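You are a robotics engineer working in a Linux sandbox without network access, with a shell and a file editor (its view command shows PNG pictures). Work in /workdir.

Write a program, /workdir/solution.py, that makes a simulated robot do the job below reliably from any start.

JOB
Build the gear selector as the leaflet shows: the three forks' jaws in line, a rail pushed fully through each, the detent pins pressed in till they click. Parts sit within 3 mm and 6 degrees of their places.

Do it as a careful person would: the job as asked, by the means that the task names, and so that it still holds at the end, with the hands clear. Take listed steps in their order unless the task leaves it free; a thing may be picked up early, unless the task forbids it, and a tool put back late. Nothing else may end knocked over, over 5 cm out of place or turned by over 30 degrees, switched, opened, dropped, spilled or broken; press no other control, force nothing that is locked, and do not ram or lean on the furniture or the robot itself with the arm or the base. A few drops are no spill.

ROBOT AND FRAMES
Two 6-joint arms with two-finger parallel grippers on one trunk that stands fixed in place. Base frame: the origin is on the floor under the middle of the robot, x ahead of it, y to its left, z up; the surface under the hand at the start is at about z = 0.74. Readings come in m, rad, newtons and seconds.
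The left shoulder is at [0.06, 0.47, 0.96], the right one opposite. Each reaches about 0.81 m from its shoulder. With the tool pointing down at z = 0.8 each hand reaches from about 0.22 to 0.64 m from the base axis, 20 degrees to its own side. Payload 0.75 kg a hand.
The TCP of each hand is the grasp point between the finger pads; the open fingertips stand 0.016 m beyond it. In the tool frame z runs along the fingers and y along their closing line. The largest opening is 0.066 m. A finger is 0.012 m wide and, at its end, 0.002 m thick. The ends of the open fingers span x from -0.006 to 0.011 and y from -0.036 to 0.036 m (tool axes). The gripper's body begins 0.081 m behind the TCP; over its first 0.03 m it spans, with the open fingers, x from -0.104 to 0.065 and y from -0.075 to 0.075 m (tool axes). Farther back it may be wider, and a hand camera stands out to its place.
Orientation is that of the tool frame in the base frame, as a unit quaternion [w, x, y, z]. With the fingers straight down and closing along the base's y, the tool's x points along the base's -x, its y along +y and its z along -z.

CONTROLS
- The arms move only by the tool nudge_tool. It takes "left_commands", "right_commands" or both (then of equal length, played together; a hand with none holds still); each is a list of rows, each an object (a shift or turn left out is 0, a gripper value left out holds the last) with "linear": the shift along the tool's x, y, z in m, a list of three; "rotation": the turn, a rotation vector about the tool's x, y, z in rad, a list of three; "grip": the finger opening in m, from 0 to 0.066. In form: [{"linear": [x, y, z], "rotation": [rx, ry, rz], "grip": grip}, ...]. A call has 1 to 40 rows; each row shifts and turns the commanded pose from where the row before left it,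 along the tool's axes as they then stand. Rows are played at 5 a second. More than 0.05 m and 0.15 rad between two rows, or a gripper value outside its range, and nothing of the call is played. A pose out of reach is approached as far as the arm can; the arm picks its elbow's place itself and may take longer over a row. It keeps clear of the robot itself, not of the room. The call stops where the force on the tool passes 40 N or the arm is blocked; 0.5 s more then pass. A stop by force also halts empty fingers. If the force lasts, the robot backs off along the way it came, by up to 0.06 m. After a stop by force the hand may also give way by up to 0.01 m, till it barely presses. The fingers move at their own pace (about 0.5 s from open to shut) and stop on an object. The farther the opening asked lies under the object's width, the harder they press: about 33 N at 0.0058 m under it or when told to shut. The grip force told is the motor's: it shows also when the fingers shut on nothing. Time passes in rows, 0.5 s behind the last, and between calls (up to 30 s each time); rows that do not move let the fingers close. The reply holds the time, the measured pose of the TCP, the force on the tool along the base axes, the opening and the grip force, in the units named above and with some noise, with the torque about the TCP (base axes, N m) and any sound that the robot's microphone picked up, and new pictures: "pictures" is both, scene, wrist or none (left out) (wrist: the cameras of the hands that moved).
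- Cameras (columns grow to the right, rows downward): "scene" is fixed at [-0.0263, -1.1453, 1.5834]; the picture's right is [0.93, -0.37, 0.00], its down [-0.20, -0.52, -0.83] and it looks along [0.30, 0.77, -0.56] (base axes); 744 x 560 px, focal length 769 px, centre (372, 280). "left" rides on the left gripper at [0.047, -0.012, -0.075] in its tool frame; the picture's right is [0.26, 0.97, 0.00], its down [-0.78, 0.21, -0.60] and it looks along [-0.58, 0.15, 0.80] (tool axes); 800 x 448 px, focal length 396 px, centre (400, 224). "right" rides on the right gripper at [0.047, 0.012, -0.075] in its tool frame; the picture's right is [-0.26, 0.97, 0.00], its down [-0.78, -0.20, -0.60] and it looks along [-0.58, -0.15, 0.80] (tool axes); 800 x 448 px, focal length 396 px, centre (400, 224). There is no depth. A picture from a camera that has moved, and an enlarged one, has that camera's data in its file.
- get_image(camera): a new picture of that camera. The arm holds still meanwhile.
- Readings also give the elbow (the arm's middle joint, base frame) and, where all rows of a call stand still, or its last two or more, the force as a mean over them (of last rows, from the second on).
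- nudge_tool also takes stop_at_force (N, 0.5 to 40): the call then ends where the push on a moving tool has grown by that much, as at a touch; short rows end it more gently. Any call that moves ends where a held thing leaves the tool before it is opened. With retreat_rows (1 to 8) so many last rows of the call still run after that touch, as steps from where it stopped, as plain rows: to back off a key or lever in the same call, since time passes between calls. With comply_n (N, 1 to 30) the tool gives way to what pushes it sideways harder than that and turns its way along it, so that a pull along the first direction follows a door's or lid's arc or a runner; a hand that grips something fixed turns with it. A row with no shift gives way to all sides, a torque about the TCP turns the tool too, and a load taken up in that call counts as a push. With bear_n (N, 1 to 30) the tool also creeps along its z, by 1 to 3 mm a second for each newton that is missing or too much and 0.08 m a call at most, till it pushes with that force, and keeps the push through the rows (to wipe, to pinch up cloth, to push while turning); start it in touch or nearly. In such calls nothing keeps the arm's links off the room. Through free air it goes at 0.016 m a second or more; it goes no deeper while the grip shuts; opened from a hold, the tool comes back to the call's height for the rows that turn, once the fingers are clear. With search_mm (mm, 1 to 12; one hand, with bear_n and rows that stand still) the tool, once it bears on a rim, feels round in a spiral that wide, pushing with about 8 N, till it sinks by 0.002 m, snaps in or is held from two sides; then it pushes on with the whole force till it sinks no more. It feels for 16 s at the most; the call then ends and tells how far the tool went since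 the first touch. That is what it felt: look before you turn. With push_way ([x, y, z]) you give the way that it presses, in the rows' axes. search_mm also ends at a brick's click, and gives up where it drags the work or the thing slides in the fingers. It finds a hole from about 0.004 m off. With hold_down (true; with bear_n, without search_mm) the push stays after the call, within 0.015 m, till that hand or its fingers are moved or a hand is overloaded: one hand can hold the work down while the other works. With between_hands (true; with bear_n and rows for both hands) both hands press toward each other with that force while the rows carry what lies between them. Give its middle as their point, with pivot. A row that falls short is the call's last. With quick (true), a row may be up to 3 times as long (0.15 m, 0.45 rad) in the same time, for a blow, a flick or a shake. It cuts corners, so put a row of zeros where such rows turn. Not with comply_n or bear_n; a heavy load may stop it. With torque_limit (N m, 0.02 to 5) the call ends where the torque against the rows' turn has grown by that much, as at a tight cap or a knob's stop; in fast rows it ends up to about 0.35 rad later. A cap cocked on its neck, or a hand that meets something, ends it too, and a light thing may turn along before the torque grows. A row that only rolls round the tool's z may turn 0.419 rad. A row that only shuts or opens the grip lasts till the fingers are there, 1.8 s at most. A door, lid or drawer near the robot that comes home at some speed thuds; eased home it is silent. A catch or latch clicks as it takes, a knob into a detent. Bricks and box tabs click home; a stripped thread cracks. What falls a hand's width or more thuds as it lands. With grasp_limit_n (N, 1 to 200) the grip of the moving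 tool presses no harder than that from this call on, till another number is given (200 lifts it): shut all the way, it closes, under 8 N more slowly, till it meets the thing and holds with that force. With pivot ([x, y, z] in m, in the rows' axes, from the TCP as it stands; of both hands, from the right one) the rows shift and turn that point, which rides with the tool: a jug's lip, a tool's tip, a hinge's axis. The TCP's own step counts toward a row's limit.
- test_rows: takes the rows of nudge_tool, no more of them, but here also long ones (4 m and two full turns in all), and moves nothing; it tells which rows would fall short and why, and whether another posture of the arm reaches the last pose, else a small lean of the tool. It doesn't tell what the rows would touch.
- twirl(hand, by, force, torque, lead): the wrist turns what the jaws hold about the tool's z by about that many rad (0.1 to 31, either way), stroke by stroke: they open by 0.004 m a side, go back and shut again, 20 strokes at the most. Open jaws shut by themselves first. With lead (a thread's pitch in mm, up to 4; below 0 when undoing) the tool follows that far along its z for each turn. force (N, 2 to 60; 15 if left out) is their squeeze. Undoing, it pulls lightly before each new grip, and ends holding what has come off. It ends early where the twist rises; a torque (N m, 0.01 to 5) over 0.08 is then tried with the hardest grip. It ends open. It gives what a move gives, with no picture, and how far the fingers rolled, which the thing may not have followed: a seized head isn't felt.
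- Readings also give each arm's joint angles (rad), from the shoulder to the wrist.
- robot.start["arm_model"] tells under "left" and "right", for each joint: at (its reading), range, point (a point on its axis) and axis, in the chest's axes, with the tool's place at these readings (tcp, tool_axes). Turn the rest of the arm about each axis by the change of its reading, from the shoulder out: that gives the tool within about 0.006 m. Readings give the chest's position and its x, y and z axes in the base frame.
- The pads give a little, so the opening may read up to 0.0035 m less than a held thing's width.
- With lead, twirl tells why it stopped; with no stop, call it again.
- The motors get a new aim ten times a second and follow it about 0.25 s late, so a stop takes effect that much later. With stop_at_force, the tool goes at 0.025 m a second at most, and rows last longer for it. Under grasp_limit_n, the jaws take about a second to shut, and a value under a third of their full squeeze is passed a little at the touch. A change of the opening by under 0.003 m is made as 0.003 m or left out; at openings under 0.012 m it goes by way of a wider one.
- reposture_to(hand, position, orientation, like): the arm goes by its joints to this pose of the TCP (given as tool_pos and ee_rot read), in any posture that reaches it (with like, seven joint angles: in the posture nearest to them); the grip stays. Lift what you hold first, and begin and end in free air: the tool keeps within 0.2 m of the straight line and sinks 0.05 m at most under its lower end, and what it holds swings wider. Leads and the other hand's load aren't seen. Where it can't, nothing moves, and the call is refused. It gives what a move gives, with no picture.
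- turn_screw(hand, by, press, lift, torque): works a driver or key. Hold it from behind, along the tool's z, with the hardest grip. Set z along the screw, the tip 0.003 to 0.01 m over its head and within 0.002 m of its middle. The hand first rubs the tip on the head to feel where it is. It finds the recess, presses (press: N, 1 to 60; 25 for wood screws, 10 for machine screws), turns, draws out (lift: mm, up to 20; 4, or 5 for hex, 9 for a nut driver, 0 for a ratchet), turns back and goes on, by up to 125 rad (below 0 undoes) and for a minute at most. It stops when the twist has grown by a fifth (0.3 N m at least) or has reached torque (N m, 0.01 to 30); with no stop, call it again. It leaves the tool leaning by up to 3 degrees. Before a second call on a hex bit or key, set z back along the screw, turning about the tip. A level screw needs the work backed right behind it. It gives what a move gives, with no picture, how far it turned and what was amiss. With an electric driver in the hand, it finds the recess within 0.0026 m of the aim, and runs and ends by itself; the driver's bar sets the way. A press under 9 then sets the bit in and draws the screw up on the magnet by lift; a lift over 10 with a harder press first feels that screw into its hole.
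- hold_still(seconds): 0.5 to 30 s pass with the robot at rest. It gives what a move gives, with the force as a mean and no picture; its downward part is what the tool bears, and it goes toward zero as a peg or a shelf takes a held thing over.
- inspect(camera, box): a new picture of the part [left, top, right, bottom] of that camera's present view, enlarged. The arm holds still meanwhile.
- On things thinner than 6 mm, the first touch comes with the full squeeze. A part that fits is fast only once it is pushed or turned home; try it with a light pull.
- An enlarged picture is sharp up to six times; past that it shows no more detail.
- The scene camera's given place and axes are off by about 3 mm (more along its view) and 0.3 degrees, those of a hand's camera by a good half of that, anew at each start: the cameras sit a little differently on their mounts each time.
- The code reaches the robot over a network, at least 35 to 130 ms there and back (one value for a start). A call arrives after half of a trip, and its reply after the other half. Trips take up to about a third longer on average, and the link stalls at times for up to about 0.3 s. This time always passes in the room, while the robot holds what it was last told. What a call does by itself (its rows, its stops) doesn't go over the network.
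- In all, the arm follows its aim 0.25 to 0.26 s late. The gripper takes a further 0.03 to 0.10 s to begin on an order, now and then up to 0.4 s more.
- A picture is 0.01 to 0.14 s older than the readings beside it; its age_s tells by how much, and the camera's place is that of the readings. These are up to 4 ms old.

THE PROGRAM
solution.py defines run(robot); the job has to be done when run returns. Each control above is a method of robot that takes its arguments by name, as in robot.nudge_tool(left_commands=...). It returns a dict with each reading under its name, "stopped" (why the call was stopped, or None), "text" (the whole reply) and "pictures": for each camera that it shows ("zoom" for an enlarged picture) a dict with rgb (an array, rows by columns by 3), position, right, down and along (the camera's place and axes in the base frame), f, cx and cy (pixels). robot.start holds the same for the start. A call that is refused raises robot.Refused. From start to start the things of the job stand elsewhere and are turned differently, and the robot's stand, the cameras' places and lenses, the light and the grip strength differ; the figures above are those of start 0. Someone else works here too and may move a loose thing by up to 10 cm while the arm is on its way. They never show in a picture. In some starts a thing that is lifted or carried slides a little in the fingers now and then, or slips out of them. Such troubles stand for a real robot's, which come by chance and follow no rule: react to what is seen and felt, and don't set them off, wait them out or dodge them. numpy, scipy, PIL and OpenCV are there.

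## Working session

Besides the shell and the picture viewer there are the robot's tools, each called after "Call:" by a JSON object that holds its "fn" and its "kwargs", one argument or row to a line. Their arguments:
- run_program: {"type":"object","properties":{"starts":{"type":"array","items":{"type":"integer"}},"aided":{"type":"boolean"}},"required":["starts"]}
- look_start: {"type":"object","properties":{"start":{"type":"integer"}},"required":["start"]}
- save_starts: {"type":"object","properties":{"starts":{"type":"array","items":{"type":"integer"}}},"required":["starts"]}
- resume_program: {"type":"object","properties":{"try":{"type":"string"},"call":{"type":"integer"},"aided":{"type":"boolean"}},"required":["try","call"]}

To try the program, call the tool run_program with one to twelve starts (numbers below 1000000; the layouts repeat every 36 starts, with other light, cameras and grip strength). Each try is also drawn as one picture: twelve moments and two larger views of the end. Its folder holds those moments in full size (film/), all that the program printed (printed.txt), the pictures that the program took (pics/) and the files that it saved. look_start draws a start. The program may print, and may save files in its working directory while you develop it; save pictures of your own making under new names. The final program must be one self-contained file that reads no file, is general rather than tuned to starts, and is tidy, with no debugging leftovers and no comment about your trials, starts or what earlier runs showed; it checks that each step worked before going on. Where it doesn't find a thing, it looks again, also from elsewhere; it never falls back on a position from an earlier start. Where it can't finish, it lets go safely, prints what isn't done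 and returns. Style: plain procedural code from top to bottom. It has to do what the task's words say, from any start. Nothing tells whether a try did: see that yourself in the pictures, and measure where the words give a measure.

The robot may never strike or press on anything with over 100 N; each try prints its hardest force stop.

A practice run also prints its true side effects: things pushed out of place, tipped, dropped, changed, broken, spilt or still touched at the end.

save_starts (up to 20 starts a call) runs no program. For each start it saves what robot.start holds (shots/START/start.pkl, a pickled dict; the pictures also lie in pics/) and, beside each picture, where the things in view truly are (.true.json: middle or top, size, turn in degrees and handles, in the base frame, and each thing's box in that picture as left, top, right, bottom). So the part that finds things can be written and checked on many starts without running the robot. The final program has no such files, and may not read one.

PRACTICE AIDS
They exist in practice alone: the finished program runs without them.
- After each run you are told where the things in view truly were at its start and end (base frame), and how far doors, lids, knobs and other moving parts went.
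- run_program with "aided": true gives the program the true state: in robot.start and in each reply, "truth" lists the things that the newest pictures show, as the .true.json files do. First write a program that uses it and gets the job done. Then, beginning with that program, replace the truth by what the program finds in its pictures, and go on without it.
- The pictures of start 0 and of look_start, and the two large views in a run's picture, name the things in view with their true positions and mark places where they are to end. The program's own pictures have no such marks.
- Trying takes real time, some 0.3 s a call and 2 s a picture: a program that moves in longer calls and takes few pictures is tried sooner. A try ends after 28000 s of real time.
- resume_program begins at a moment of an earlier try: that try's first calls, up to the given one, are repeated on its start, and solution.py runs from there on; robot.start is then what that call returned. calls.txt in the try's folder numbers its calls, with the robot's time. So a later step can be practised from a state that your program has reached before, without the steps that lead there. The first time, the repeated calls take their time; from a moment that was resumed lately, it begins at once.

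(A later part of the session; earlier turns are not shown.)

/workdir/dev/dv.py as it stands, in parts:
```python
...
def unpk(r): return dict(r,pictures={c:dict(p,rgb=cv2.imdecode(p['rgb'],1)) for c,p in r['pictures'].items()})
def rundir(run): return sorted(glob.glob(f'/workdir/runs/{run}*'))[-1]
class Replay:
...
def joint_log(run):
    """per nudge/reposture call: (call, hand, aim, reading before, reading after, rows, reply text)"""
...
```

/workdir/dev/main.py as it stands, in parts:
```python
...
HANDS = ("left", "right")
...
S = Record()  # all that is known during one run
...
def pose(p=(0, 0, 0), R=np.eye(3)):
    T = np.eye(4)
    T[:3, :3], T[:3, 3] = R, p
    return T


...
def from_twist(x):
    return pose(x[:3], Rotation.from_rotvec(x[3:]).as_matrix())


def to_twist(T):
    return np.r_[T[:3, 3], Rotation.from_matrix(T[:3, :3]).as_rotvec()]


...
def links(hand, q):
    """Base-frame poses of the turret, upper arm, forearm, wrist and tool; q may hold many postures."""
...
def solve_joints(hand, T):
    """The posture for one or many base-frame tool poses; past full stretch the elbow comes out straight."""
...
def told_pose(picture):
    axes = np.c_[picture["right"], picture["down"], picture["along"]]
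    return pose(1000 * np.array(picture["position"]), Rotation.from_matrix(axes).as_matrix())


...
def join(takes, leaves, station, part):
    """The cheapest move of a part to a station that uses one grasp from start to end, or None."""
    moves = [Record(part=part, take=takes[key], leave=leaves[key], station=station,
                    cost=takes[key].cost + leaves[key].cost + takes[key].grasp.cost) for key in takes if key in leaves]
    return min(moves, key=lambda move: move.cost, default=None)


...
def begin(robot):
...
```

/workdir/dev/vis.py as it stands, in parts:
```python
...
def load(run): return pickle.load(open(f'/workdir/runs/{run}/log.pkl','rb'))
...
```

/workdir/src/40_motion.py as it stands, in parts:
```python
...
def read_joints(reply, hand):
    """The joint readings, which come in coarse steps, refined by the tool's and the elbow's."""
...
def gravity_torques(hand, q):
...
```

```bash
cd /workdir; cat runs/017_start4/log.txt
```

```text
down
 1 [  -2.8    0.5   13.8   -4.8   -3.0   -2.3] [  -1.3   -3.4   -4.9] [ -10.6    6.1   -0.1] [   0.0   -0.0    0.0]
 2 [  -2.8    0.5   10.5   -3.8    0.3   -1.8] [  -1.2   -3.1   -3.9] [  -9.6    6.8   -0.2] [  -0.0    0.0   -0.0]
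 3 [  -2.5    0.6    8.0   -3.5    1.3   -0.4] [  -0.9   -2.7   -3.1] [  -8.3    6.1   -1.0] [   0.0   -0.0    0.0]
 4 [  -1.8    1.4    5.7   -3.8    1.2   -0.2] [  -0.6   -2.1   -2.7] [  -7.7    4.7   -0.5] [   0.0   -0.0    0.0]
 5 [  -2.3    0.5    3.6   -4.7    2.5    0.3] [  -0.1   -2.2   -1.7] [  -7.4    3.0   -1.0] [   0.0    0.0    0.0]
 6 [  -2.1    0.4    1.7   -5.3    2.6    1.0] [   0.2   -2.0   -1.1] [  -6.7    1.3   -1.2] [  -0.0    0.0   -0.0]
 7 [  -1.9    2.4    0.1   -3.8    1.7    1.3] [   0.6   -1.3   -1.3] [  -5.2    1.8   -1.8] [  -0.0    0.0    0.0]
 8 [  -1.6    2.1   -1.8   -4.3    5.3    2.1] [   0.4   -1.4   -0.7] [  -6.1    3.0   -1.5] [   0.0   -0.0    0.0]
 9 [  -1.2    1.5    0.9   -4.0    2.9    1.3] [   0.0   -1.4   -1.2] [  -5.9    2.6   -0.8] [   0.0   -0.0    0.0]
10 [  -1.5    2.0    1.2   -3.1    1.4   -0.6] [   0.2   -1.2   -1.4] [  -5.0    2.0    0.2] [  -0.0    0.0   -0.0]
11 [  -1.4    1.3   -0.0   -3.4    3.7    0.1] [   0.1   -1.3   -0.8] [  -5.3    2.3    0.2] [  -0.0    0.0    0.0]
12 [  -1.8    2.1   -0.7   -3.4    2.4   -0.9] [   0.6   -1.2   -0.9] [  -4.8    1.1    0.4] [  -0.0    0.0    0.0]
13 [  -1.5    1.2    0.2   -3.7    1.9   -0.3] [   0.4   -1.3   -0.8] [  -4.8    0.7    0.1] [  -0.0    0.0   -0.0]
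14 [  -0.9    0.9    0.4   -4.2    1.5    0.4] [   0.3   -1.1   -0.7] [  -4.8    0.1    0.1] [  -0.0    0.0    0.0]
15 [  -1.6    2.5   -0.8   -3.7    3.7    0.0] [   0.3   -1.3   -1.1] [  -5.8    2.6    0.1] [  -0.0    0.0    0.0]
16 [  -1.2    1.5    1.1   -4.0    2.0    0.6] [   0.1   -1.3   -1.2] [  -5.6    1.8   -0.3] [   0.0   -0.0    0.0]
17 [  -1.5    0.8   -0.0   -3.8    4.7    1.9] [  -0.1   -1.5   -0.7] [  -5.6    3.1   -1.3] [   0.0    0.0    0.0]
18 [  -1.2    3.0   -2.4   -4.3    4.6    0.5] [   0.5   -1.1   -0.9] [  -6.1    2.2    0.4] [  -0.0    0.0    0.0]
19 [  -1.3    2.1   -0.1   -2.7    3.6   -0.6] [   0.0   -1.1   -1.1] [  -5.2    3.0    0.7] [  -0.0    0.0   -0.0]
20 [  -1.7    1.5    0.8   -3.4    4.5    0.5] [  -0.2   -1.6   -1.2] [  -6.2    3.9   -0.3] [  -0.0    0.0    0.0]
y
 1 [  -2.8    0.7   16.5   -6.3   -4.0   -2.2] [  -1.5   -3.9   -6.0] [ -13.0    6.9    0.0] [  -0.0    0.0    0.0]
 2 [  -2.0    2.6   13.9   -5.3   -2.8   -1.5] [  -1.4   -3.2   -5.9] [ -12.3    7.9    0.2] [  -0.0    0.0    0.0]
 3 [  -3.0    2.0   13.7   -5.0   -2.4   -2.6] [  -1.2   -3.5   -5.6] [ -11.9    7.4    0.3] [  -0.0    0.0   -0.0]
 4 [  -3.9    1.4   14.1   -4.7   -2.4   -3.8] [  -1.1   -3.8   -5.4] [ -11.6    7.2    0.4] [   0.0    0.0   -0.0]
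 5 [  -1.9    0.3   14.6   -4.4   -0.7   -1.9] [  -2.1   -3.4   -5.2] [ -11.8    8.7    0.7] [  -0.0    0.0    0.0]
 6 [  -3.2    2.3   14.2   -4.3   -1.1   -3.2] [  -1.6   -3.7   -5.9] [ -12.6    9.5    0.7] [   0.0   -0.0    0.0]
 7 [  -2.4    3.3   11.1   -3.6   -0.8   -2.4] [  -1.2   -2.9   -5.3] [ -10.8    8.5    0.5] [  -0.0    0.0   -0.0]
 8 [  -3.4    2.6   11.4   -3.2   -0.8   -3.5] [  -1.0   -3.2   -5.1] [ -10.5    8.1    0.5] [  -0.0    0.0    0.0]
 9 [  -2.7    1.3   12.1   -2.9   -0.6   -2.8] [  -1.4   -3.1   -4.7] [ -10.0    8.1    0.5] [   0.0   -0.0    0.0]
10 [  -2.1    0.8   13.0   -2.8   -1.2   -2.1] [  -1.7   -2.9   -4.8] [  -9.7    8.2    0.3] [  -0.0    0.0   -0.0]
11 [  -2.4    2.0   12.8   -2.5   -1.3   -2.5] [  -1.6   -2.9   -5.2] [ -10.0    9.0    0.2] [  -0.0    0.0    0.0]
12 [  -3.0    1.9   12.2   -2.0   -1.1   -3.5] [  -1.3   -3.0   -5.0] [  -9.4    8.5    0.6] [  -0.0    0.0    0.0]
13 [  -2.1    1.1   12.5   -2.4    0.1   -2.5] [  -1.8   -2.9   -4.8] [ -10.0    9.1    0.9] [  -0.0    0.0   -0.0]
14 [  -2.1    2.2   12.4   -1.3   -0.2   -1.5] [  -1.8   -2.7   -5.2] [  -9.5   10.6   -0.5] [   0.0   -0.0    0.0]
15 [  -3.0    1.4   12.8   -1.0   -0.1   -2.6] [  -1.7   -3.0   -5.0] [  -9.2   10.3   -0.4] [  -0.0   -0.0    0.0]
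16 [  -2.9    3.2   12.9   -0.6    0.4   -2.1] [  -1.9   -3.0   -5.8] [ -10.1   12.5   -0.7] [  -0.0    0.0    0.0]
17 [  -3.6    2.5   13.3   -0.5   -0.3   -3.2] [  -1.7   -3.2   -5.6] [  -9.7   11.4   -0.5] [  -0.0    0.0    0.0]
18 [  -2.9    2.3   12.3   -0.6   -0.5   -1.7] [  -1.6   -2.8   -5.2] [  -8.8   10.6   -1.2] [  -0.0    0.0    0.0]
19 [  -1.5    1.7   12.6   -2.1   -0.2   -0.4] [  -2.0   -2.6   -5.1] [  -9.9   10.1   -0.6] [  -0.0   -0.0    0.0]
20 [  -1.3    2.9   13.0   -1.3   -0.3    0.0] [  -2.1   -2.5   -5.7] [ -10.1   12.0   -1.1] [  -0.0    0.0   -0.0]
rx
 1 [  -1.2    1.5   12.7   -8.4   -0.8    0.7] [  -1.5   -3.4   -5.2] [ -12.3    6.7   -0.0] [   2.0    0.0    0.0]
 2 [  -0.3    2.5   10.5  -10.6    1.1    2.4] [  -1.3   -3.3   -5.1] [ -12.2    6.6    0.1] [   4.0   -0.0    0.0]
 3 [   0.8    4.1    8.3   -1.0    2.6    2.2] [  -2.3   -1.2   -4.7] [  -2.9   12.5   -0.5] [   6.0    0.0    0.0]
 4 [   1.7    4.9    6.9   -3.1    3.8    3.9] [  -2.2   -1.2   -4.7] [  -2.8   12.3   -0.5] [   8.0   -0.0   -0.0]
 5 [   2.4    5.6    5.6   -5.4    5.2    5.5] [  -2.1   -1.2   -4.7] [  -2.7   12.2   -0.6] [  10.0    0.0    0.0]
 6 [   3.2    6.3    4.3   -7.6    6.5    7.2] [  -2.0   -1.2   -4.7] [  -2.7   12.1   -0.7] [  12.0    0.0   -0.0]
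 7 [   3.5    6.9    3.2   -9.9    3.7    9.3] [  -1.2   -1.0   -4.6] [  -0.6    8.9   -2.3] [  14.0    0.0    0.0]
 8 [   4.2    7.8    2.5  -12.1    4.6   11.0] [  -1.2   -1.0   -4.8] [  -0.7    8.9   -2.5] [  16.0    0.0   -0.0]
 9 [   2.9    8.6    1.7   -4.7   -0.1    4.5] [  -0.5    0.2   -4.5] [   8.9    7.3   -0.4] [  18.0    0.0    0.0]
10 [   3.5    9.2    0.9   -6.4    1.4    6.1] [  -0.6    0.1   -4.6] [   9.1    7.9   -0.5] [  20.0    0.0   -0.0]
11 [   4.1   10.0   -0.2   -8.4    3.2    7.8] [  -0.6    0.0   -4.7] [   8.9    8.5   -0.7] [  22.0   -0.0    0.0]
12 [   4.8   10.6   -1.2  -10.7    4.6    9.5] [  -0.6   -0.0   -4.8] [   8.7    8.7   -0.8] [  24.0    0.0    0.0]
13 [   2.3   11.9    2.6   -3.3   -1.5    1.2] [  -0.3    0.2   -6.1] [  16.1    9.4    1.5] [  26.0    0.0    0.0]
14 [   2.7   12.2    2.6   -4.3   -0.6    2.5] [  -0.5    0.1   -6.3] [  16.8   10.3    1.1] [  28.0    0.0    0.0]
15 [   3.3   13.1    1.9   -6.4    1.2    4.2] [  -0.6   -0.0   -6.6] [  16.3   11.3    0.9] [  30.0   -0.0    0.0]
16 [   4.1   13.2    2.1   -8.6    1.4    5.9] [  -0.7   -0.1   -6.8] [  16.4   11.2    0.7] [  32.0    0.0    0.0]
17 [   4.4   14.0    1.2  -10.6    2.8    7.4] [  -0.7   -0.3   -7.0] [  16.3   11.6    0.4] [  34.0   -0.0    0.0]
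18 [   2.4   14.0    1.2   -3.4    2.9   -0.4] [  -0.8    0.1   -6.7] [  23.4   13.3    4.0] [  36.0   -0.0   -0.0]
19 [   2.6   14.7    0.9   -5.0    3.8    2.5] [  -0.7   -0.1   -7.0] [  23.8   14.3    2.0] [  38.0    0.0    0.0]
20 [   3.3   15.2    0.1   -7.3    5.2    4.3] [  -0.8   -0.2   -7.1] [  23.6   14.6    2.0] [  40.0    0.0   -0.0]
ry
 1 [  -3.4    0.1   16.9   -3.6   -6.5   -1.7] [  -1.3   -3.5   -5.6] [  -9.3    8.1   -2.2] [   0.0    2.0    0.0]
 2 [  -2.6   -0.4   17.2   -4.8   -8.3   -1.2] [  -1.2   -3.3   -5.5] [  -9.1    8.0   -2.0] [  -0.0    4.0    0.0]
 3 [  -1.7   -1.4   18.1   -6.1  -10.6   -1.3] [  -1.1   -3.2   -5.3] [  -9.0    7.3   -1.1] [   0.0    6.0    0.0]
 4 [  -1.7    3.9   13.1   -3.5   -0.8   -0.5] [  -1.8   -2.9   -6.2] [ -11.9   19.3   -0.6] [  -0.0    8.0    0.0]
 5 [  -0.8    2.9   14.0   -4.8   -3.1    1.4] [  -1.8   -2.7   -6.0] [ -11.6   19.1   -1.7] [  -0.0   10.0    0.0]
 6 [  -0.4    2.2   14.3   -5.5   -5.1    1.7] [  -1.5   -2.5   -5.7] [ -10.9   18.8   -1.9] [   0.0   12.0    0.0]
 7 [   0.6    1.2   15.0   -6.3   -3.7    1.6] [  -2.2   -2.6   -5.6] [ -12.2   21.3   -0.3] [  -0.0   14.0    0.0]
 8 [   1.4    1.6   12.2   -5.4   -0.9    2.1] [  -2.3   -2.0   -4.9] [ -11.4   24.3    0.3] [  -0.0   16.0    0.0]
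 9 [   1.7    0.9   12.5   -6.1   -2.9    2.5] [  -2.1   -1.9   -4.7] [ -10.8   24.0    0.1] [  -0.0   18.0    0.0]
10 [   2.4   -0.1   13.6   -5.5   -5.2    3.3] [  -2.2   -1.5   -4.5] [  -9.1   24.7   -0.7] [   0.0   20.0    0.0]
11 [   2.9   -0.8   14.1   -6.7   -6.9    3.7] [  -2.0   -1.5   -4.4] [  -9.1   24.6   -0.6] [  -0.0   22.0    0.0]
12 [   1.8    1.6   12.2   -2.3    2.4    2.0] [  -3.3   -1.7   -4.9] [ -10.6   36.7    0.8] [   0.0   24.0   -0.0]
13 [   2.0    0.7   13.0   -3.2   -0.1    2.9] [  -3.0   -1.7   -4.8] [  -9.9   36.3   -0.2] [  -0.0   26.0    0.0]
14 [   2.5    0.6   12.8   -4.3   -1.6    3.3] [  -2.7   -1.5   -4.6] [  -9.9   36.3   -0.2] [   0.0   28.0    0.0]
15 [   3.2   -0.6   13.9   -5.3   -3.7    3.7] [  -2.7   -1.4   -4.4] [  -9.6   36.0   -0.1] [  -0.0   30.0   -0.0]
16 [   3.5   -1.4   14.5   -6.4   -6.1    4.0] [  -2.5   -1.4   -4.2] [  -9.2   35.4   -0.3] [   0.0   32.0    0.0]
17 [   2.3    5.5   11.1   -2.8    1.8    4.1] [  -2.9   -1.4   -6.3] [ -12.2   48.9   -0.9] [   0.0   34.0    0.0]
18 [   2.9    5.0   11.5   -4.0    0.0    4.5] [  -2.8   -1.2   -6.1] [ -12.2   48.8   -0.8] [  -0.0   36.0    0.0]
19 [   3.6    4.0   13.2   -5.9   -3.4    4.9] [  -2.6   -1.2   -6.2] [ -12.3   47.6   -0.7] [  -0.0   38.0    0.0]
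20 [   3.8    4.3   12.6   -4.6   -0.5    4.4] [  -3.1   -1.1   -6.2] [ -12.6   52.4    0.2] [   0.0   40.0    0.0]
rz
 1 [  -3.2    2.0   13.6   -1.7   -2.3   -1.6] [  -1.5   -3.1   -5.5] [  -9.2    9.6    0.4] [  -0.0    0.0    2.0]
 2 [  -2.8    2.1   12.8   -2.2   -3.0    0.7] [  -1.2   -2.8   -5.2] [  -8.5    8.8    0.4] [  -0.0    0.0    4.0]
 3 [  -2.5    2.3   11.9   -2.6   -2.4    3.2] [  -1.2   -2.7   -5.0] [  -8.5    9.2    0.6] [  -0.0    0.0    6.0]
 4 [  -2.5    3.5   11.8   -0.7   -0.3   -0.1] [  -1.7   -2.6   -5.5] [  -9.1   12.1    5.7] [   0.0    0.0    8.0]
 5 [  -2.2    3.4   11.5   -1.2   -1.0    2.4] [  -1.5   -2.5   -5.3] [  -8.6   11.5    5.6] [   0.0    0.0   10.0]
 6 [  -1.9    3.4   11.2   -1.8   -1.3    4.8] [  -1.4   -2.4   -5.2] [  -8.4   11.4    5.7] [   0.0   -0.0   12.0]
 7 [  -1.8    2.9   11.4   -1.7   -2.7    7.0] [  -1.3   -2.2   -5.1] [  -7.3   10.7    5.4] [   0.0    0.0   14.0]
 8 [  -1.1    3.2   11.3   -2.1   -3.4    9.5] [  -1.3   -2.0   -5.1] [  -7.1   10.7    5.6] [  -0.0    0.0   16.0]
 9 [  -1.2    3.9    9.7    2.6   -0.1    1.3] [  -1.9   -1.4   -4.8] [  -5.2   13.0   14.9] [  -0.0    0.0   18.0]
10 [  -1.3    3.7    9.7    2.3   -0.7    4.2] [  -1.7   -1.4   -4.7] [  -4.8   12.9   14.0] [   0.0   -0.0   20.0]
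11 [  -0.9    3.7   10.4   -2.4   -1.1    2.4] [  -1.5   -2.0   -5.1] [  -8.9   10.2   19.1] [  -0.0    0.0   22.0]
12 [  -0.5    3.6   10.6   -2.9   -1.7    4.9] [  -1.5   -1.9   -5.1] [  -8.8   10.1   19.2] [  -0.0    0.0   24.0]
13 [  -0.2    3.7   10.2   -3.5   -1.7    7.3] [  -1.4   -1.9   -5.1] [  -9.0   10.3   19.3] [   0.0   -0.0   26.0]
14 [  -0.0    3.3    9.7    0.4    0.9   -0.0] [  -2.2   -1.4   -4.7] [  -7.3   11.8   28.1] [  -0.0    0.0   28.0]
15 [   0.1    3.2    9.7   -0.1    0.4    2.3] [  -2.1   -1.4   -4.7] [  -7.2   11.7   28.0] [   0.0   -0.0   30.0]
16 [   0.1    3.6    9.4   -0.7   -0.1    4.6] [  -1.9   -1.4   -4.7] [  -7.2   11.7   27.9] [   0.0   -0.0   32.0]
17 [  -0.1    3.7    8.8   -1.0    0.0    6.8] [  -1.7   -1.4   -4.6] [  -7.0   11.9   27.6] [  -0.0    0.0   34.0]
18 [   0.6    3.6    9.1   -5.8   -0.9    6.4] [  -1.3   -1.8   -4.8] [ -10.6    8.6   31.6] [  -0.0    0.0   36.0]
19 [   0.1    3.6    8.7   -0.7    1.8   -2.0] [  -2.0   -1.5   -4.6] [  -8.3   10.8   40.5] [  -0.0    0.0   38.0]
20 [   0.1    3.6    8.3   -1.4    1.4    0.4] [  -1.8   -1.5   -4.4] [  -8.3   10.6   40.4] [  -0.0    0.0   40.0]
rx wiggle
 1 [  -2.9    2.3   14.6   -1.2   -1.5   -6.2] [  -1.9   -3.1   -5.9] [  -8.3   10.3    3.0] [   2.0    0.0    0.0]
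 2 [  -1.7    3.5   12.2   -0.3    1.1    0.0] [  -2.3   -2.4   -5.7] [  -5.6   13.7   -1.4] [   4.0   -0.0    0.0]
 3 [  -0.8    4.8    8.7   -2.0    5.5   -0.2] [  -2.3   -2.3   -5.3] [  -6.0   14.6    0.9] [   6.0    0.0    0.0]
 4 [   0.1    5.8    7.2   -0.4    3.0   -7.1] [  -1.9   -1.2   -5.1] [  -1.8   11.0    7.5] [   8.0   -0.0   -0.0]
 5 [   1.0    6.9    5.2   -1.7    5.0   -1.5] [  -1.9   -1.0   -5.0] [  -0.9   12.8    3.7] [  10.0    0.0    0.0]
 6 [   1.6    7.9    4.6   -0.3   -0.5   -4.5] [  -1.1    0.0   -4.9] [   4.6    8.4    5.9] [  12.0    0.0   -0.0]
 7 [   2.5    8.7    3.9   -2.1    0.5   -0.9] [  -1.2    0.1   -5.2] [   4.9    9.5    3.9] [  14.0    0.0    0.0]
 8 [   1.9    9.5    2.9   -2.6    1.9   -1.2] [  -1.0   -0.2   -5.2] [   5.9   10.0    4.0] [  16.0    0.0   -0.0]
 9 [   2.0   10.1    2.2   -2.6    2.0   -4.1] [  -0.9   -0.1   -5.3] [   7.7    9.3    6.8] [  18.0    0.0    0.0]
10 [   1.3   10.6    2.2   -0.8    0.8   -4.8] [  -0.6    0.1   -5.4] [  11.3    9.5    6.2] [  20.0    0.0   -0.0]
11 [   2.2   11.2    0.7   -4.0    2.8   -6.1] [  -0.6   -0.0   -5.3] [  10.2    8.3    9.5] [  22.0   -0.0    0.0]
12 [   1.8   12.1   -0.0   -3.3    3.8   -3.9] [  -0.5   -0.0   -5.5] [  12.4   10.3    7.0] [  24.0    0.0    0.0]
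13 [   1.4   12.3    0.5   -3.2    2.2   -4.3] [  -0.3   -0.1   -5.7] [  14.8    9.6    6.6] [  26.0    0.0    0.0]
14 [   1.2   13.0   -0.4   -2.0    3.7    0.7] [  -0.4    0.1   -5.7] [  17.6   12.7    1.7] [  28.0    0.0    0.0]
15 [   1.7   13.8    0.0   -3.5    0.8   -4.7] [   0.1    0.2   -6.1] [  18.6    8.9    7.0] [  30.0   -0.0    0.0]
16 [   2.6   13.6    1.7   -3.3    1.4   -3.2] [  -0.7    0.2   -6.6] [  19.9   11.3    6.6] [  32.0    0.0    0.0]
17 [   2.0   14.3    0.9   -1.8    3.7   -1.7] [  -0.9    0.2   -6.7] [  22.2   14.4    4.7] [  34.0   -0.0    0.0]
18 [   2.3   14.7    1.5   -2.5    2.3   -2.4] [  -0.8    0.2   -7.0] [  23.7   13.4    5.5] [  36.0   -0.0   -0.0]
19 [   2.0   16.2    1.8   -1.4    3.4   -2.9] [  -1.0    0.2   -7.8] [  25.0   16.2    5.6] [  38.0    0.0    0.0]
20 [   2.5   16.7    0.5   -3.5    4.7   -0.5] [  -0.9    0.1   -7.7] [  25.4   16.3    4.7] [  40.0    0.0   -0.0]
waist wiggle
 1 [  -1.8    4.3   10.2    1.0   -0.0   -5.4] [  -1.7   -1.9   -5.3] [  -7.9   11.1    4.1] [  -0.0    0.0    1.0]
 2 [  -2.0    4.5   10.1   -0.9    1.4   -4.2] [  -1.7   -2.3   -5.4] [ -10.0   11.5    4.5] [  -0.0    0.0    2.0]
 3 [  -2.6    4.9    9.1   -2.8    3.1   -3.1] [  -1.4   -2.8   -5.4] [ -12.0   11.7    4.6] [  -0.0    0.0    3.0]
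 4 [  -2.7    4.9    8.6   -1.7    3.0   -6.3] [  -1.3   -2.6   -5.2] [ -11.1   11.0    8.2] [  -0.0    0.0    4.0]
 5 [  -3.6    4.8    9.0    1.3    3.0   -3.8] [  -1.5   -2.5   -5.2] [  -8.7   13.5    5.4] [  -0.0    0.0    5.0]
 6 [  -4.1    4.9    8.8    0.3    2.7   -4.4] [  -1.1   -2.8   -5.2] [  -9.3   12.5    6.5] [  -0.0    0.0    6.0]
 7 [  -2.7    5.8    6.9   -1.3    2.5   -4.0] [  -0.9   -2.2   -5.0] [  -9.9   10.7    8.9] [  -0.0    0.0    7.0]
 8 [  -2.6    5.8    6.4   -3.5    4.1   -4.0] [  -0.9   -2.6   -5.0] [ -12.3   10.5   10.8] [   0.0   -0.0    8.0]
 9 [  -3.6    6.3    5.6    0.6    4.4   -3.1] [  -0.9   -2.2   -4.8] [  -8.9   13.0    9.1] [  -0.0    0.0    9.0]
10 [  -2.4    6.6    5.4   -0.8    0.8   -3.0] [  -0.4   -1.7   -4.7] [  -8.2    9.3   10.8] [  -0.0    0.0   10.0]
11 [  -2.1    6.4    5.4   -0.8    0.9   -2.5] [  -0.5   -1.6   -4.6] [  -8.1    9.3   11.7] [  -0.0    0.0   11.0]
12 [  -1.7    6.5    5.4   -1.5    0.8   -1.4] [  -0.5   -1.6   -4.7] [  -8.5    9.2   12.1] [  -0.0    0.0   12.0]
13 [  -2.2    6.8    5.6   -1.4    0.7   -4.6] [  -0.4   -1.7   -4.9] [  -9.0    8.7   15.6] [  -0.0    0.0   13.0]
14 [  -1.3    7.6    4.7   -0.7    1.2   -2.6] [  -0.6   -1.2   -4.9] [  -8.5   10.0   15.5] [  -0.0    0.0   14.0]
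15 [  -0.4    7.6    4.7   -2.6    0.7   -1.1] [  -0.6   -1.2   -5.0] [  -9.6    9.0   16.4] [  -0.0    0.0   15.0]
16 [  -2.0    7.7    5.4   -0.9    0.1   -5.6] [  -0.4   -1.5   -5.2] [  -8.8    8.8   19.6] [  -0.0    0.0   16.0]
17 [  -1.5    7.9    5.4   -1.6    0.3   -7.7] [  -0.4   -1.4   -5.3] [  -9.7    8.1   23.3] [  -0.0    0.0   17.0]
18 [  -1.8    8.1    5.7    1.2    0.0   -3.8] [  -0.6   -1.1   -5.3] [  -7.3   10.9   19.5] [  -0.0    0.0   18.0]
19 [  -2.8    8.1    5.8   -0.6    0.4   -5.6] [  -0.2   -1.8   -5.5] [  -9.1    9.8   21.7] [  -0.0    0.0   19.0]
20 [  -3.3    8.3    5.9    1.0    0.7   -2.9] [  -0.4   -1.7   -5.6] [  -8.0   12.0   19.4] [  -0.0    0.0   20.0]
```

```bash
cd /workdir; cat > dev/t31.py <<'E'
from dv import *
rows=[]
for f in sorted(glob.glob('/workdir/runs/0*/rec.pkl')):
    run=f.split('/')[-2]
    if int(run[:3])<12 or int(run[:3]) in (16,17): continue
    d=pickle.load(open(f,'rb')); cmd={}; hist={h:[] for h in HANDS}
    for i,(name,k,r) in enumerate(d['calls']):
        if not isinstance(r,dict): continue
        if name=='reposture_to':
            w,x,y,z=k['orientation']; cmd[k['hand']]=pose(np.array(k['position'])*1e3,Rotation.from_quat([x,y,z,w]).as_matrix()); hist[k['hand']]=[]
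        if name=='nudge_tool':
            for h in HANDS:
                if h+'_commands' in k and h in cmd:
                    for row in k[h+'_commands']:
                        cmd[h]=cmd[h]@from_twist(np.r_[np.array(row.get('linear',[0,0,0]))*1e3,row.get('rotation',[0,0,0])]); hist[h].append(solve_joints(h,cmd[h]))
                    if r['stopped'] or 'bear_n' in k: del cmd[h]; continue
                    if len(k[h+'_commands'])<5 or k[h+'_commands'][-1] or len(hist[h])<7: continue
                    H=np.array(hist[h][-7:-1]); D=np.diff(H,axis=0); q=read_joints(r,h); tq=gravity_torques(h,q)
                    for j in range(6):
                        if (abs(np.sign(D[:,j]).sum())==5) and abs(D[:,j].sum())>0.06: rows.append((run,h,j,np.sign(D[0,j]),tq[j],(q-H[-1])[j]*1e3,r[h+'_opening']))
for j in range(6):
    R=[r for r in rows if r[2]==j]; w=np.array([r[3] for r in R]); t=np.array([r[4] for r in R]); y=np.array([r[5] for r in R])
    A=np.c_[np.ones_like(w),t,-w,-w*abs(t)]
    if j in(0,5): A=A*[1,0,1,0]
    c=np.linalg.lstsq(A,y,rcond=None)[0]; e=y-A@c
    print(j,len(R),c,'sd %.1f'%e.std(),'sd+ %.1f sd- %.1f'%(e[w>0].std(),e[w<0].std()),'torque range',t.min().round(2),t.max().round(2))
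    if j<3: print('    ',' '.join('%s%s %.1f/%.1f'%(run[-2:],h[0],*[np.mean([x for x,r in zip(e,R) if r[0]==run and r[1]==h and r[3]==s] or [np.nan]) for s in(1,-1)]) for run in sorted({r[0] for r in R}) for h in HANDS))
E
python dev/t31.py 2>/dev/null
```

```text
0 207 [0.31 0.   2.31 0.  ] sd 6.3 sd+ 6.5 sd- 6.1 torque range 0.0 0.0
     t4l -1.8/-0.4 t4r -1.6/9.6 t0l 6.4/0.2 t0r -0.6/-5.1 10l 3.0/-1.4 10r -0.9/4.3 14l -9.9/0.2 14r 0.9/-8.8 21l 9.3/0.0 21r -1.9/-1.2 29l 3.6/2.1 29r -0.2/6.9 t8l -1.6/2.9 t8r 1.1/-0.7 16l 10.7/-0.7 16r -2.1/1.0 t2l -3.6/1.3 t2r -1.2/-2.4
1 210 [1.44 3.39 9.42 1.48] sd 3.1 sd+ 3.0 sd- 3.2 torque range -0.52 9.29
     t4l 0.6/0.7 t4r -0.5/-0.8 t0l 2.0/-4.3 t0r -0.6/-2.3 10l -4.2/4.5 10r 0.7/-1.2 14l -0.9/-0.3 14r -1.8/-1.4 21l -0.4/-0.1 21r -1.0/-3.2 29l 0.0/1.5 29r -2.7/0.7 t8l 0.6/-0.8 t8r 2.0/-1.6 16l 0.1/-0.5 16r -0.5/0.9 t2l 1.6/-0.5 t2r 1.5/4.2
2 194 [ 2.6   1.12  9.39 -0.57] sd 4.3 sd+ 2.9 sd- 5.2 torque range 1.0 3.79
     t4l 1.6/-2.6 t4r 0.6/-0.8 t0l 2.9/0.2 t0r 1.2/0.1 10l -1.2/2.4 10r -1.4/-0.9 14l -0.3/-0.7 14r 0.6/3.0 21l -0.8/-0.4 21r -0.7/2.3 29l 1.3/0.2 29r 0.6/5.3 t8l 0.2/0.4 t8r -0.3/-1.1 16l 1.7/-1.3 16r -0.1/0.9 t2l -2.5/-1.2 t2r -0.8/-2.2
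3 170 [-0.74  8.99  0.18  8.77] sd 5.4 sd+ 6.3 sd- 4.4 torque range -0.41 0.52
4 133 [-0.1   6.35  5.12 -4.96] sd 3.3 sd+ 3.4 sd- 3.2 torque range -0.39 0.42
5 253 [0.39 0.   3.66 0.  ] sd 7.6 sd+ 7.5 sd- 7.7 torque range -0.0 0.0
```

```bash
cd /workdir; cat > dev/t32.py <<'E'
from dv import *
np.set_printoptions(formatter={'float':lambda x:'%6.1f'%x})
d=pickle.load(open(rundir(sys.argv[1])+'/rec.pkl','rb')); begin(Replay(start=unpk(d['start']))); L={e.call:e for e in joint_log(sys.argv[1])}
C=d['calls']
for i,(name,k,r) in enumerate(C):
    if name=='get_image' and k['camera'] in HANDS and i-1 in L and L[i-1].hand==k['camera']:
        h=k['camera']; p=r['pictures'][h]; q=solve_joints(h,told_pose(p)@inv(S.mount[h])); e=L[i-1]
        nxt=next(read_joints(c[2],h) for c in C[i+1:]+[C[i-1]] if isinstance(c[2],dict) and 'left_opening' in c[2])
        print(i,h[0],e.rows,'age %.2f'%p['age_s'],'lag',(e.after-e.aim)*1e3,'pic-reply',(q-e.after)*1e3,'move',(e.after-e.before)*10)
E
python dev/t32.py 015_start16
```

```text
4 l 30 age 0.04 lag [   3.9   -0.2   15.6   -1.4    3.9    5.0] pic-reply [  -0.2    1.0   -1.3    0.1   -0.3    0.1] move [ -17.9   10.2   -5.1   -6.0   -5.1   -9.3]
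6 l 13 age 0.03 lag [   1.3    5.4   10.5    4.0    6.4   -2.8] pic-reply [   0.5    1.7   -1.7   -0.3   -0.0    0.8] move [  -2.6    3.6   -3.7    6.5   -0.2   -6.5]
8 l 21 age 0.02 lag [  -0.3    6.4   11.5   -1.4    6.1    9.3] pic-reply [  -0.1    0.7   -0.6   -3.0   -2.0    3.9] move [   3.1    0.4   -0.1   -4.8   -0.4   -8.1]
10 l 16 age 0.04 lag [  -0.6   41.5   -4.5   -1.7    2.2    0.9] pic-reply [  -0.7    1.9   -1.1    0.3   -0.3    0.5] move [   1.6   -2.5    2.9    0.2    2.2   11.2]
12 l 13 age 0.04 lag [   1.0    5.6   13.4    2.7    3.5   -0.1] pic-reply [   0.3    1.2   -1.6   -1.2    0.1    2.0] move [  -2.8    3.8   -4.8    0.9   -1.5   -6.4]
14 l 16 age 0.05 lag [  -0.8   48.4   -4.4    0.1    8.8   -0.9] pic-reply [  -0.1    0.5   -1.7    1.4    0.2   -0.3] move [   0.3   -1.1    3.1   -3.5   -1.4   11.3]
17 r 17 age 0.02 lag [  -2.8   -1.6   11.9   -4.1    2.2    1.1] pic-reply [   0.3   -0.3   -0.0   -0.7    1.2    1.3] move [  10.2    7.3   -3.6    2.8    0.4   -1.4]
19 r 19 age 0.04 lag [  -5.6   -2.5   16.4    8.5    3.7  -15.3] pic-reply [  -0.1    0.2    0.1    0.6   -0.5    0.1] move [   5.6    3.1   -1.4   -4.7   -3.0   14.2]
21 r 31 age 0.03 lag [   3.5    5.6    9.6   -2.9    0.0    5.0] pic-reply [   0.6    0.5   -1.4   -1.6    3.5    1.8] move [  -6.0    1.1   -0.7    3.0    1.3  -29.0]
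23 r 14 age 0.04 lag [  -5.2   33.4   -0.8    6.6   -6.3  -12.1] pic-reply [  -0.8   -0.6    0.8   -0.7    0.1   -0.9] move [   1.4   -1.0    0.6   -5.1    2.3    8.2]
25 r 30 age 0.02 lag [  -1.0    4.4   12.2   -9.3    4.1    1.2] pic-reply [   0.1    0.4   -2.0   -2.1    1.5    2.2] move [   0.4    3.0   -3.5    7.3   -2.2   25.9]
27 r 23 age 0.02 lag [  -0.3   34.8   -0.7   -2.2    4.1    6.9] pic-reply [   0.1    0.2    0.1   -0.5    0.9   -0.1] move [   0.1   -2.3    4.2   -0.9   -1.5  -19.0]
35 l 28 age 0.05 lag [   3.7    5.0    8.7    6.8    6.6   -7.3] pic-reply [  -1.1   -0.1   -0.4    0.1   -3.0    0.3] move [ -12.5   14.6   -6.8   -6.7   -2.8   11.0]
37 l 33 age 0.02 lag [   2.2    3.8   14.0    0.1   -0.7   -9.3] pic-reply [   0.5    1.8   -2.1   -0.8   -2.0    2.3] move [  -5.4    0.9   -2.7   12.4   -0.2    9.0]
53 l 8 age 0.04 lag [   1.5    9.5   11.5    4.8    0.2    3.0] pic-reply [  -0.2    2.5   -3.6   -2.3   -0.5    1.9] move [  -0.1    1.3   -0.4   -0.7    0.1   -3.7]
56 r 32 age 0.03 lag [  -3.1    0.2   12.4    8.1    2.7   -2.7] pic-reply [  -0.8   -0.4    1.3   -1.5   -2.9   -0.0] move [  18.7   12.5   -1.9  -13.2   -3.3   12.1]
78 r 9 age 0.04 lag [  -0.0   32.5   -3.1    8.4   -2.1  -14.3] pic-reply [  -0.4   -1.6    1.6   -1.2   -2.0   -0.4] move [  -0.8   -0.0    1.2   -2.0   -2.1    4.8]
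82 l 30 age 0.04 lag [   2.6    1.8   10.5    6.4   -3.7    0.6] pic-reply [  -0.0   -0.6    0.6   -3.3   -0.9    2.6] move [  -7.6   13.7   -1.8  -10.5   -1.4   20.1]
85 l 8 age 0.04 lag [   2.0    2.6   -0.2   -1.3    4.2   -1.7] pic-reply [   0.1    0.8   -1.3   -0.7    0.7    0.9] move [  -1.4    0.0    0.0    3.3   -0.7   -5.3]
101 l 3 age 0.03 lag [   1.1    5.4   14.6    9.1   -3.6   -4.4] pic-reply [  -0.7    0.0   -0.7    2.2   -3.0   -0.2] move [   0.0    0.4    0.0    0.0   -0.0   -0.0]
104 r 25 age 0.03 lag [  -1.1   -0.7   13.5    1.7    0.5    1.6] pic-reply [  -1.4    0.4   -1.1    4.6    0.7   -6.7] move [  14.3    9.3   -1.6   -6.1   -6.6   -1.8]
126 r 14 age 0.04 lag [   4.9    1.3   -4.3   -8.8    9.4   11.4] pic-reply [   0.3   -0.4    0.0    3.1    0.7   -2.9] move [  -0.4    0.5    0.7    3.8   -2.3    9.5]
130 l 34 age 0.05 lag [   2.0    3.4   15.4   -8.6    1.3   10.7] pic-reply [  -0.9    0.8   -1.0   -4.8   -1.8    3.8] move [ -12.9   14.5   -3.2  -16.7   -6.6   18.3]
132 l 26 age 0.04 lag [   1.9    6.9   13.7   -0.1    0.5   -8.2] pic-reply [   0.5    0.6   -0.9   -1.0   -2.9    2.3] move [  -4.4    2.4   -8.8   21.8    4.2    3.1]
147 l 18 age 0.03 lag [  -0.5   14.5   -1.9    2.1   11.4   -5.9] pic-reply [   0.8   -0.3    0.5   -0.3   -3.2    1.0] move [  -5.8   -1.2    2.4    0.2   -1.1   -0.2]
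150 r 28 age 0.02 lag [  -4.6   -0.4   18.2   -4.0    0.8    2.7] pic-reply [  -0.3    0.3   -0.6   -2.2    2.3    1.9] move [  11.4   12.4   -4.8    5.4   -1.2  -17.9]
173 r 11 age 0.03 lag [  -0.3    3.0   -6.2   -7.7   -0.6    2.0] pic-reply [   0.6   -0.3   -0.5   -2.7    0.5    3.8] move [  -2.4    1.9    3.6    6.7    0.1   -0.3]
178 r 25 age 0.03 lag [  -3.1    1.0   -1.0    1.8   13.7    2.4] pic-reply [  -1.6   -0.2    0.2    7.8    1.6   -9.8] move [  15.6    9.6    0.5   -0.7   -9.2   -5.4]
180 r 18 age 0.04 lag [  -3.0    4.4   12.9   -0.5   -3.8    5.0] pic-reply [  -0.1    0.3   -1.4   -1.3    3.6    0.6] move [   0.3    4.0   -8.1    0.2    9.1   -9.5]
195 r 6 age 0.03 lag [   1.9    5.8    2.3   -0.2    0.7    1.9] pic-reply [   0.3   -0.7    0.3   -3.3    0.0    0.7] move [  -0.0    0.5    2.8    0.0   -3.3    0.0]
199 l 2 age 0.02 lag [   2.1    5.2   14.2    2.5   -3.8    6.5] pic-reply [  -0.7    1.8   -2.2   -5.8   -0.7    4.9] move [  -0.1    0.1   -0.1   -0.2   -0.1   -0.2]
221 l 36 age 0.02 lag [  -2.4    6.3   12.6    1.1    7.5   -5.5] pic-reply [   0.2    1.6   -2.7   -0.8    1.8    2.4] move [  -6.0   -1.3    0.6   28.2   -2.5    3.9]
226 r 36 age 0.03 lag [  -4.3    9.2   10.4    9.2   -2.7   -5.1] pic-reply [   0.2   -1.5    3.5   -3.3   -3.3    1.9] move [  11.1   20.0  -13.6   -9.0    1.6   18.8]
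229 r 33 age 0.02 lag [  -2.9    1.8   17.3   -3.6   -3.3    0.4] pic-reply [   0.0   -0.5   -0.7   -3.5    1.7    3.6] move [   3.6   16.1   -6.0   10.2   -2.1  -22.3]
232 r 32 age 0.02 lag [  -3.8    4.4   13.9   -1.5    1.1    2.5] pic-reply [  -0.5    1.2   -2.3   -3.6    1.9    3.7] move [   3.6   16.1   -5.9   10.2   -2.0  -22.2]
235 r 7 age 0.04 lag [  -5.3    6.6   13.0    9.5    4.0   -9.7] pic-reply [  -0.0    0.2   -1.6   -3.1   -0.2    1.0] move [   0.8    0.5   -0.7   -1.4   -0.2    5.0]
250 r 38 age 0.04 lag [   3.9   47.7   -3.3   -2.9    5.5    6.0] pic-reply [  -0.7    0.7   -0.3   -2.0    1.0    0.8] move [  -3.2   -4.1    7.8    2.1   -2.0  -35.2]
254 l 8 age 0.03 lag [   1.3    5.7   13.7    0.3    4.2    0.8] pic-reply [   0.1    0.4   -1.1    5.0    2.3   -3.7] move [  -2.1    2.0   -1.2    0.6   -0.8   -1.0]
293 l 12 age 0.03 lag [   2.9   51.4   -1.3   -7.5   -2.4    5.9] pic-reply [   0.0    0.9   -1.7    1.1    1.8   -0.3] move [  -0.5   -0.0    0.9    4.9    2.6   -7.5]
298 r 2 age 0.03 lag [  -4.3   23.6   -2.6   -1.5   -0.7   -1.7] pic-reply [  -0.8   -2.2   -0.0    0.4   -2.6   -2.5] move [   0.1   -0.1    0.1   -0.3   -0.0    0.5]
```

```bash
cd /workdir; cat > dev/t33.py <<'E'
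from dv import *
np.set_printoptions(formatter={'float':lambda x:'%6.2f'%x})
d=pickle.load(open(rundir(sys.argv[1])+'/rec.pkl','rb')); begin(Replay(start=unpk(d['start']))); C=d['calls']; D={h:[] for h in HANDS}
for i,(name,k,r) in enumerate(C):
    if name=='get_image' and k['camera'] in HANDS and 'left_opening' in C[i-1][2]:
        h=k['camera']; p=r['pictures'][h]; T=links(h,read_joints(C[i-1][2],h))[-1]
        D[h].append(to_twist(inv(T)@told_pose(p)@inv(S.mount[h]))*(1,1,1,1e3,1e3,1e3))
print(list(p['position']),list(p['right']))
for h in HANDS: print(h,np.mean(D[h],0),np.std(D[h],0)); print(np.array(D[h])[:8]); print(S.mount[h].round(4).tolist())
E
python dev/t33.py 015_start16;python dev/t33.py 015_start2 | grep -v "^ *\["
```

```text
[np.float64(0.2111), np.float64(-0.31), np.float64(0.8704)] [np.float64(-0.5016), np.float64(0.8406), np.float64(-0.2044)]
left [ -0.02   0.07   0.26  -1.30   0.11   0.94] [  0.42   0.28   0.20   1.14   1.55   0.56]
[[ -0.08  -0.36   0.19   0.47  -0.17   0.41]
 [ -0.21  -0.19   0.51   0.01  -0.08   0.23]
 [  0.57   0.00   0.22  -0.04   2.66   1.54]
 [  0.10  -0.08   0.67  -0.82   0.02   1.12]
 [  0.11  -0.28   0.23   0.18   0.85   0.92]
 [ -0.14  -0.47  -0.00   0.46  -0.57   1.43]
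 [ -0.62   0.15   0.15  -2.41  -1.29   1.57]
 [  0.36   0.59   0.48  -2.04   0.51   1.23]]
[[0.259, -0.7745, -0.5772, 47.0756], [0.9659, 0.2088, 0.1532, -12.6661], [0.0019, -0.5972, 0.8021, -75.7241], [0.0, 0.0, 0.0, 1.0]]
right [  0.13   0.16  -0.07  -1.50   0.33   0.00] [  0.27   0.20   0.17   1.01   1.29   0.84]
[[  0.27   0.01  -0.08   0.49   1.04   0.70]
 [  0.07   0.07   0.11  -0.36   0.39   0.50]
 [ -0.03   0.29  -0.14  -2.74   1.09   0.38]
 [  0.50   0.01   0.14  -0.08   0.87  -0.40]
 [ -0.09   0.31  -0.29  -0.27  -1.61   0.63]
 [  0.25  -0.03   0.11   0.24   1.29  -0.47]
 [  0.15   0.19   0.19  -1.91  -0.90  -1.18]
 [  0.09  -0.04  -0.25  -1.81  -0.37  -1.08]]
[[-0.2545, -0.7759, -0.5772, 47.031], [0.9671, -0.2034, -0.1529, 12.3078], [0.0012, -0.5971, 0.8022, -75.6229], [0.0, 0.0, 0.0, 1.0]]
left [  0.20   0.19  -0.05   0.77  -0.08   0.61] [  0.24   0.29   0.22   0.75   0.83   0.65]
right [ -0.46   0.46   0.21   0.00  -0.11  -0.18] [  0.18   0.22   0.16   0.52   0.57   0.53]
```

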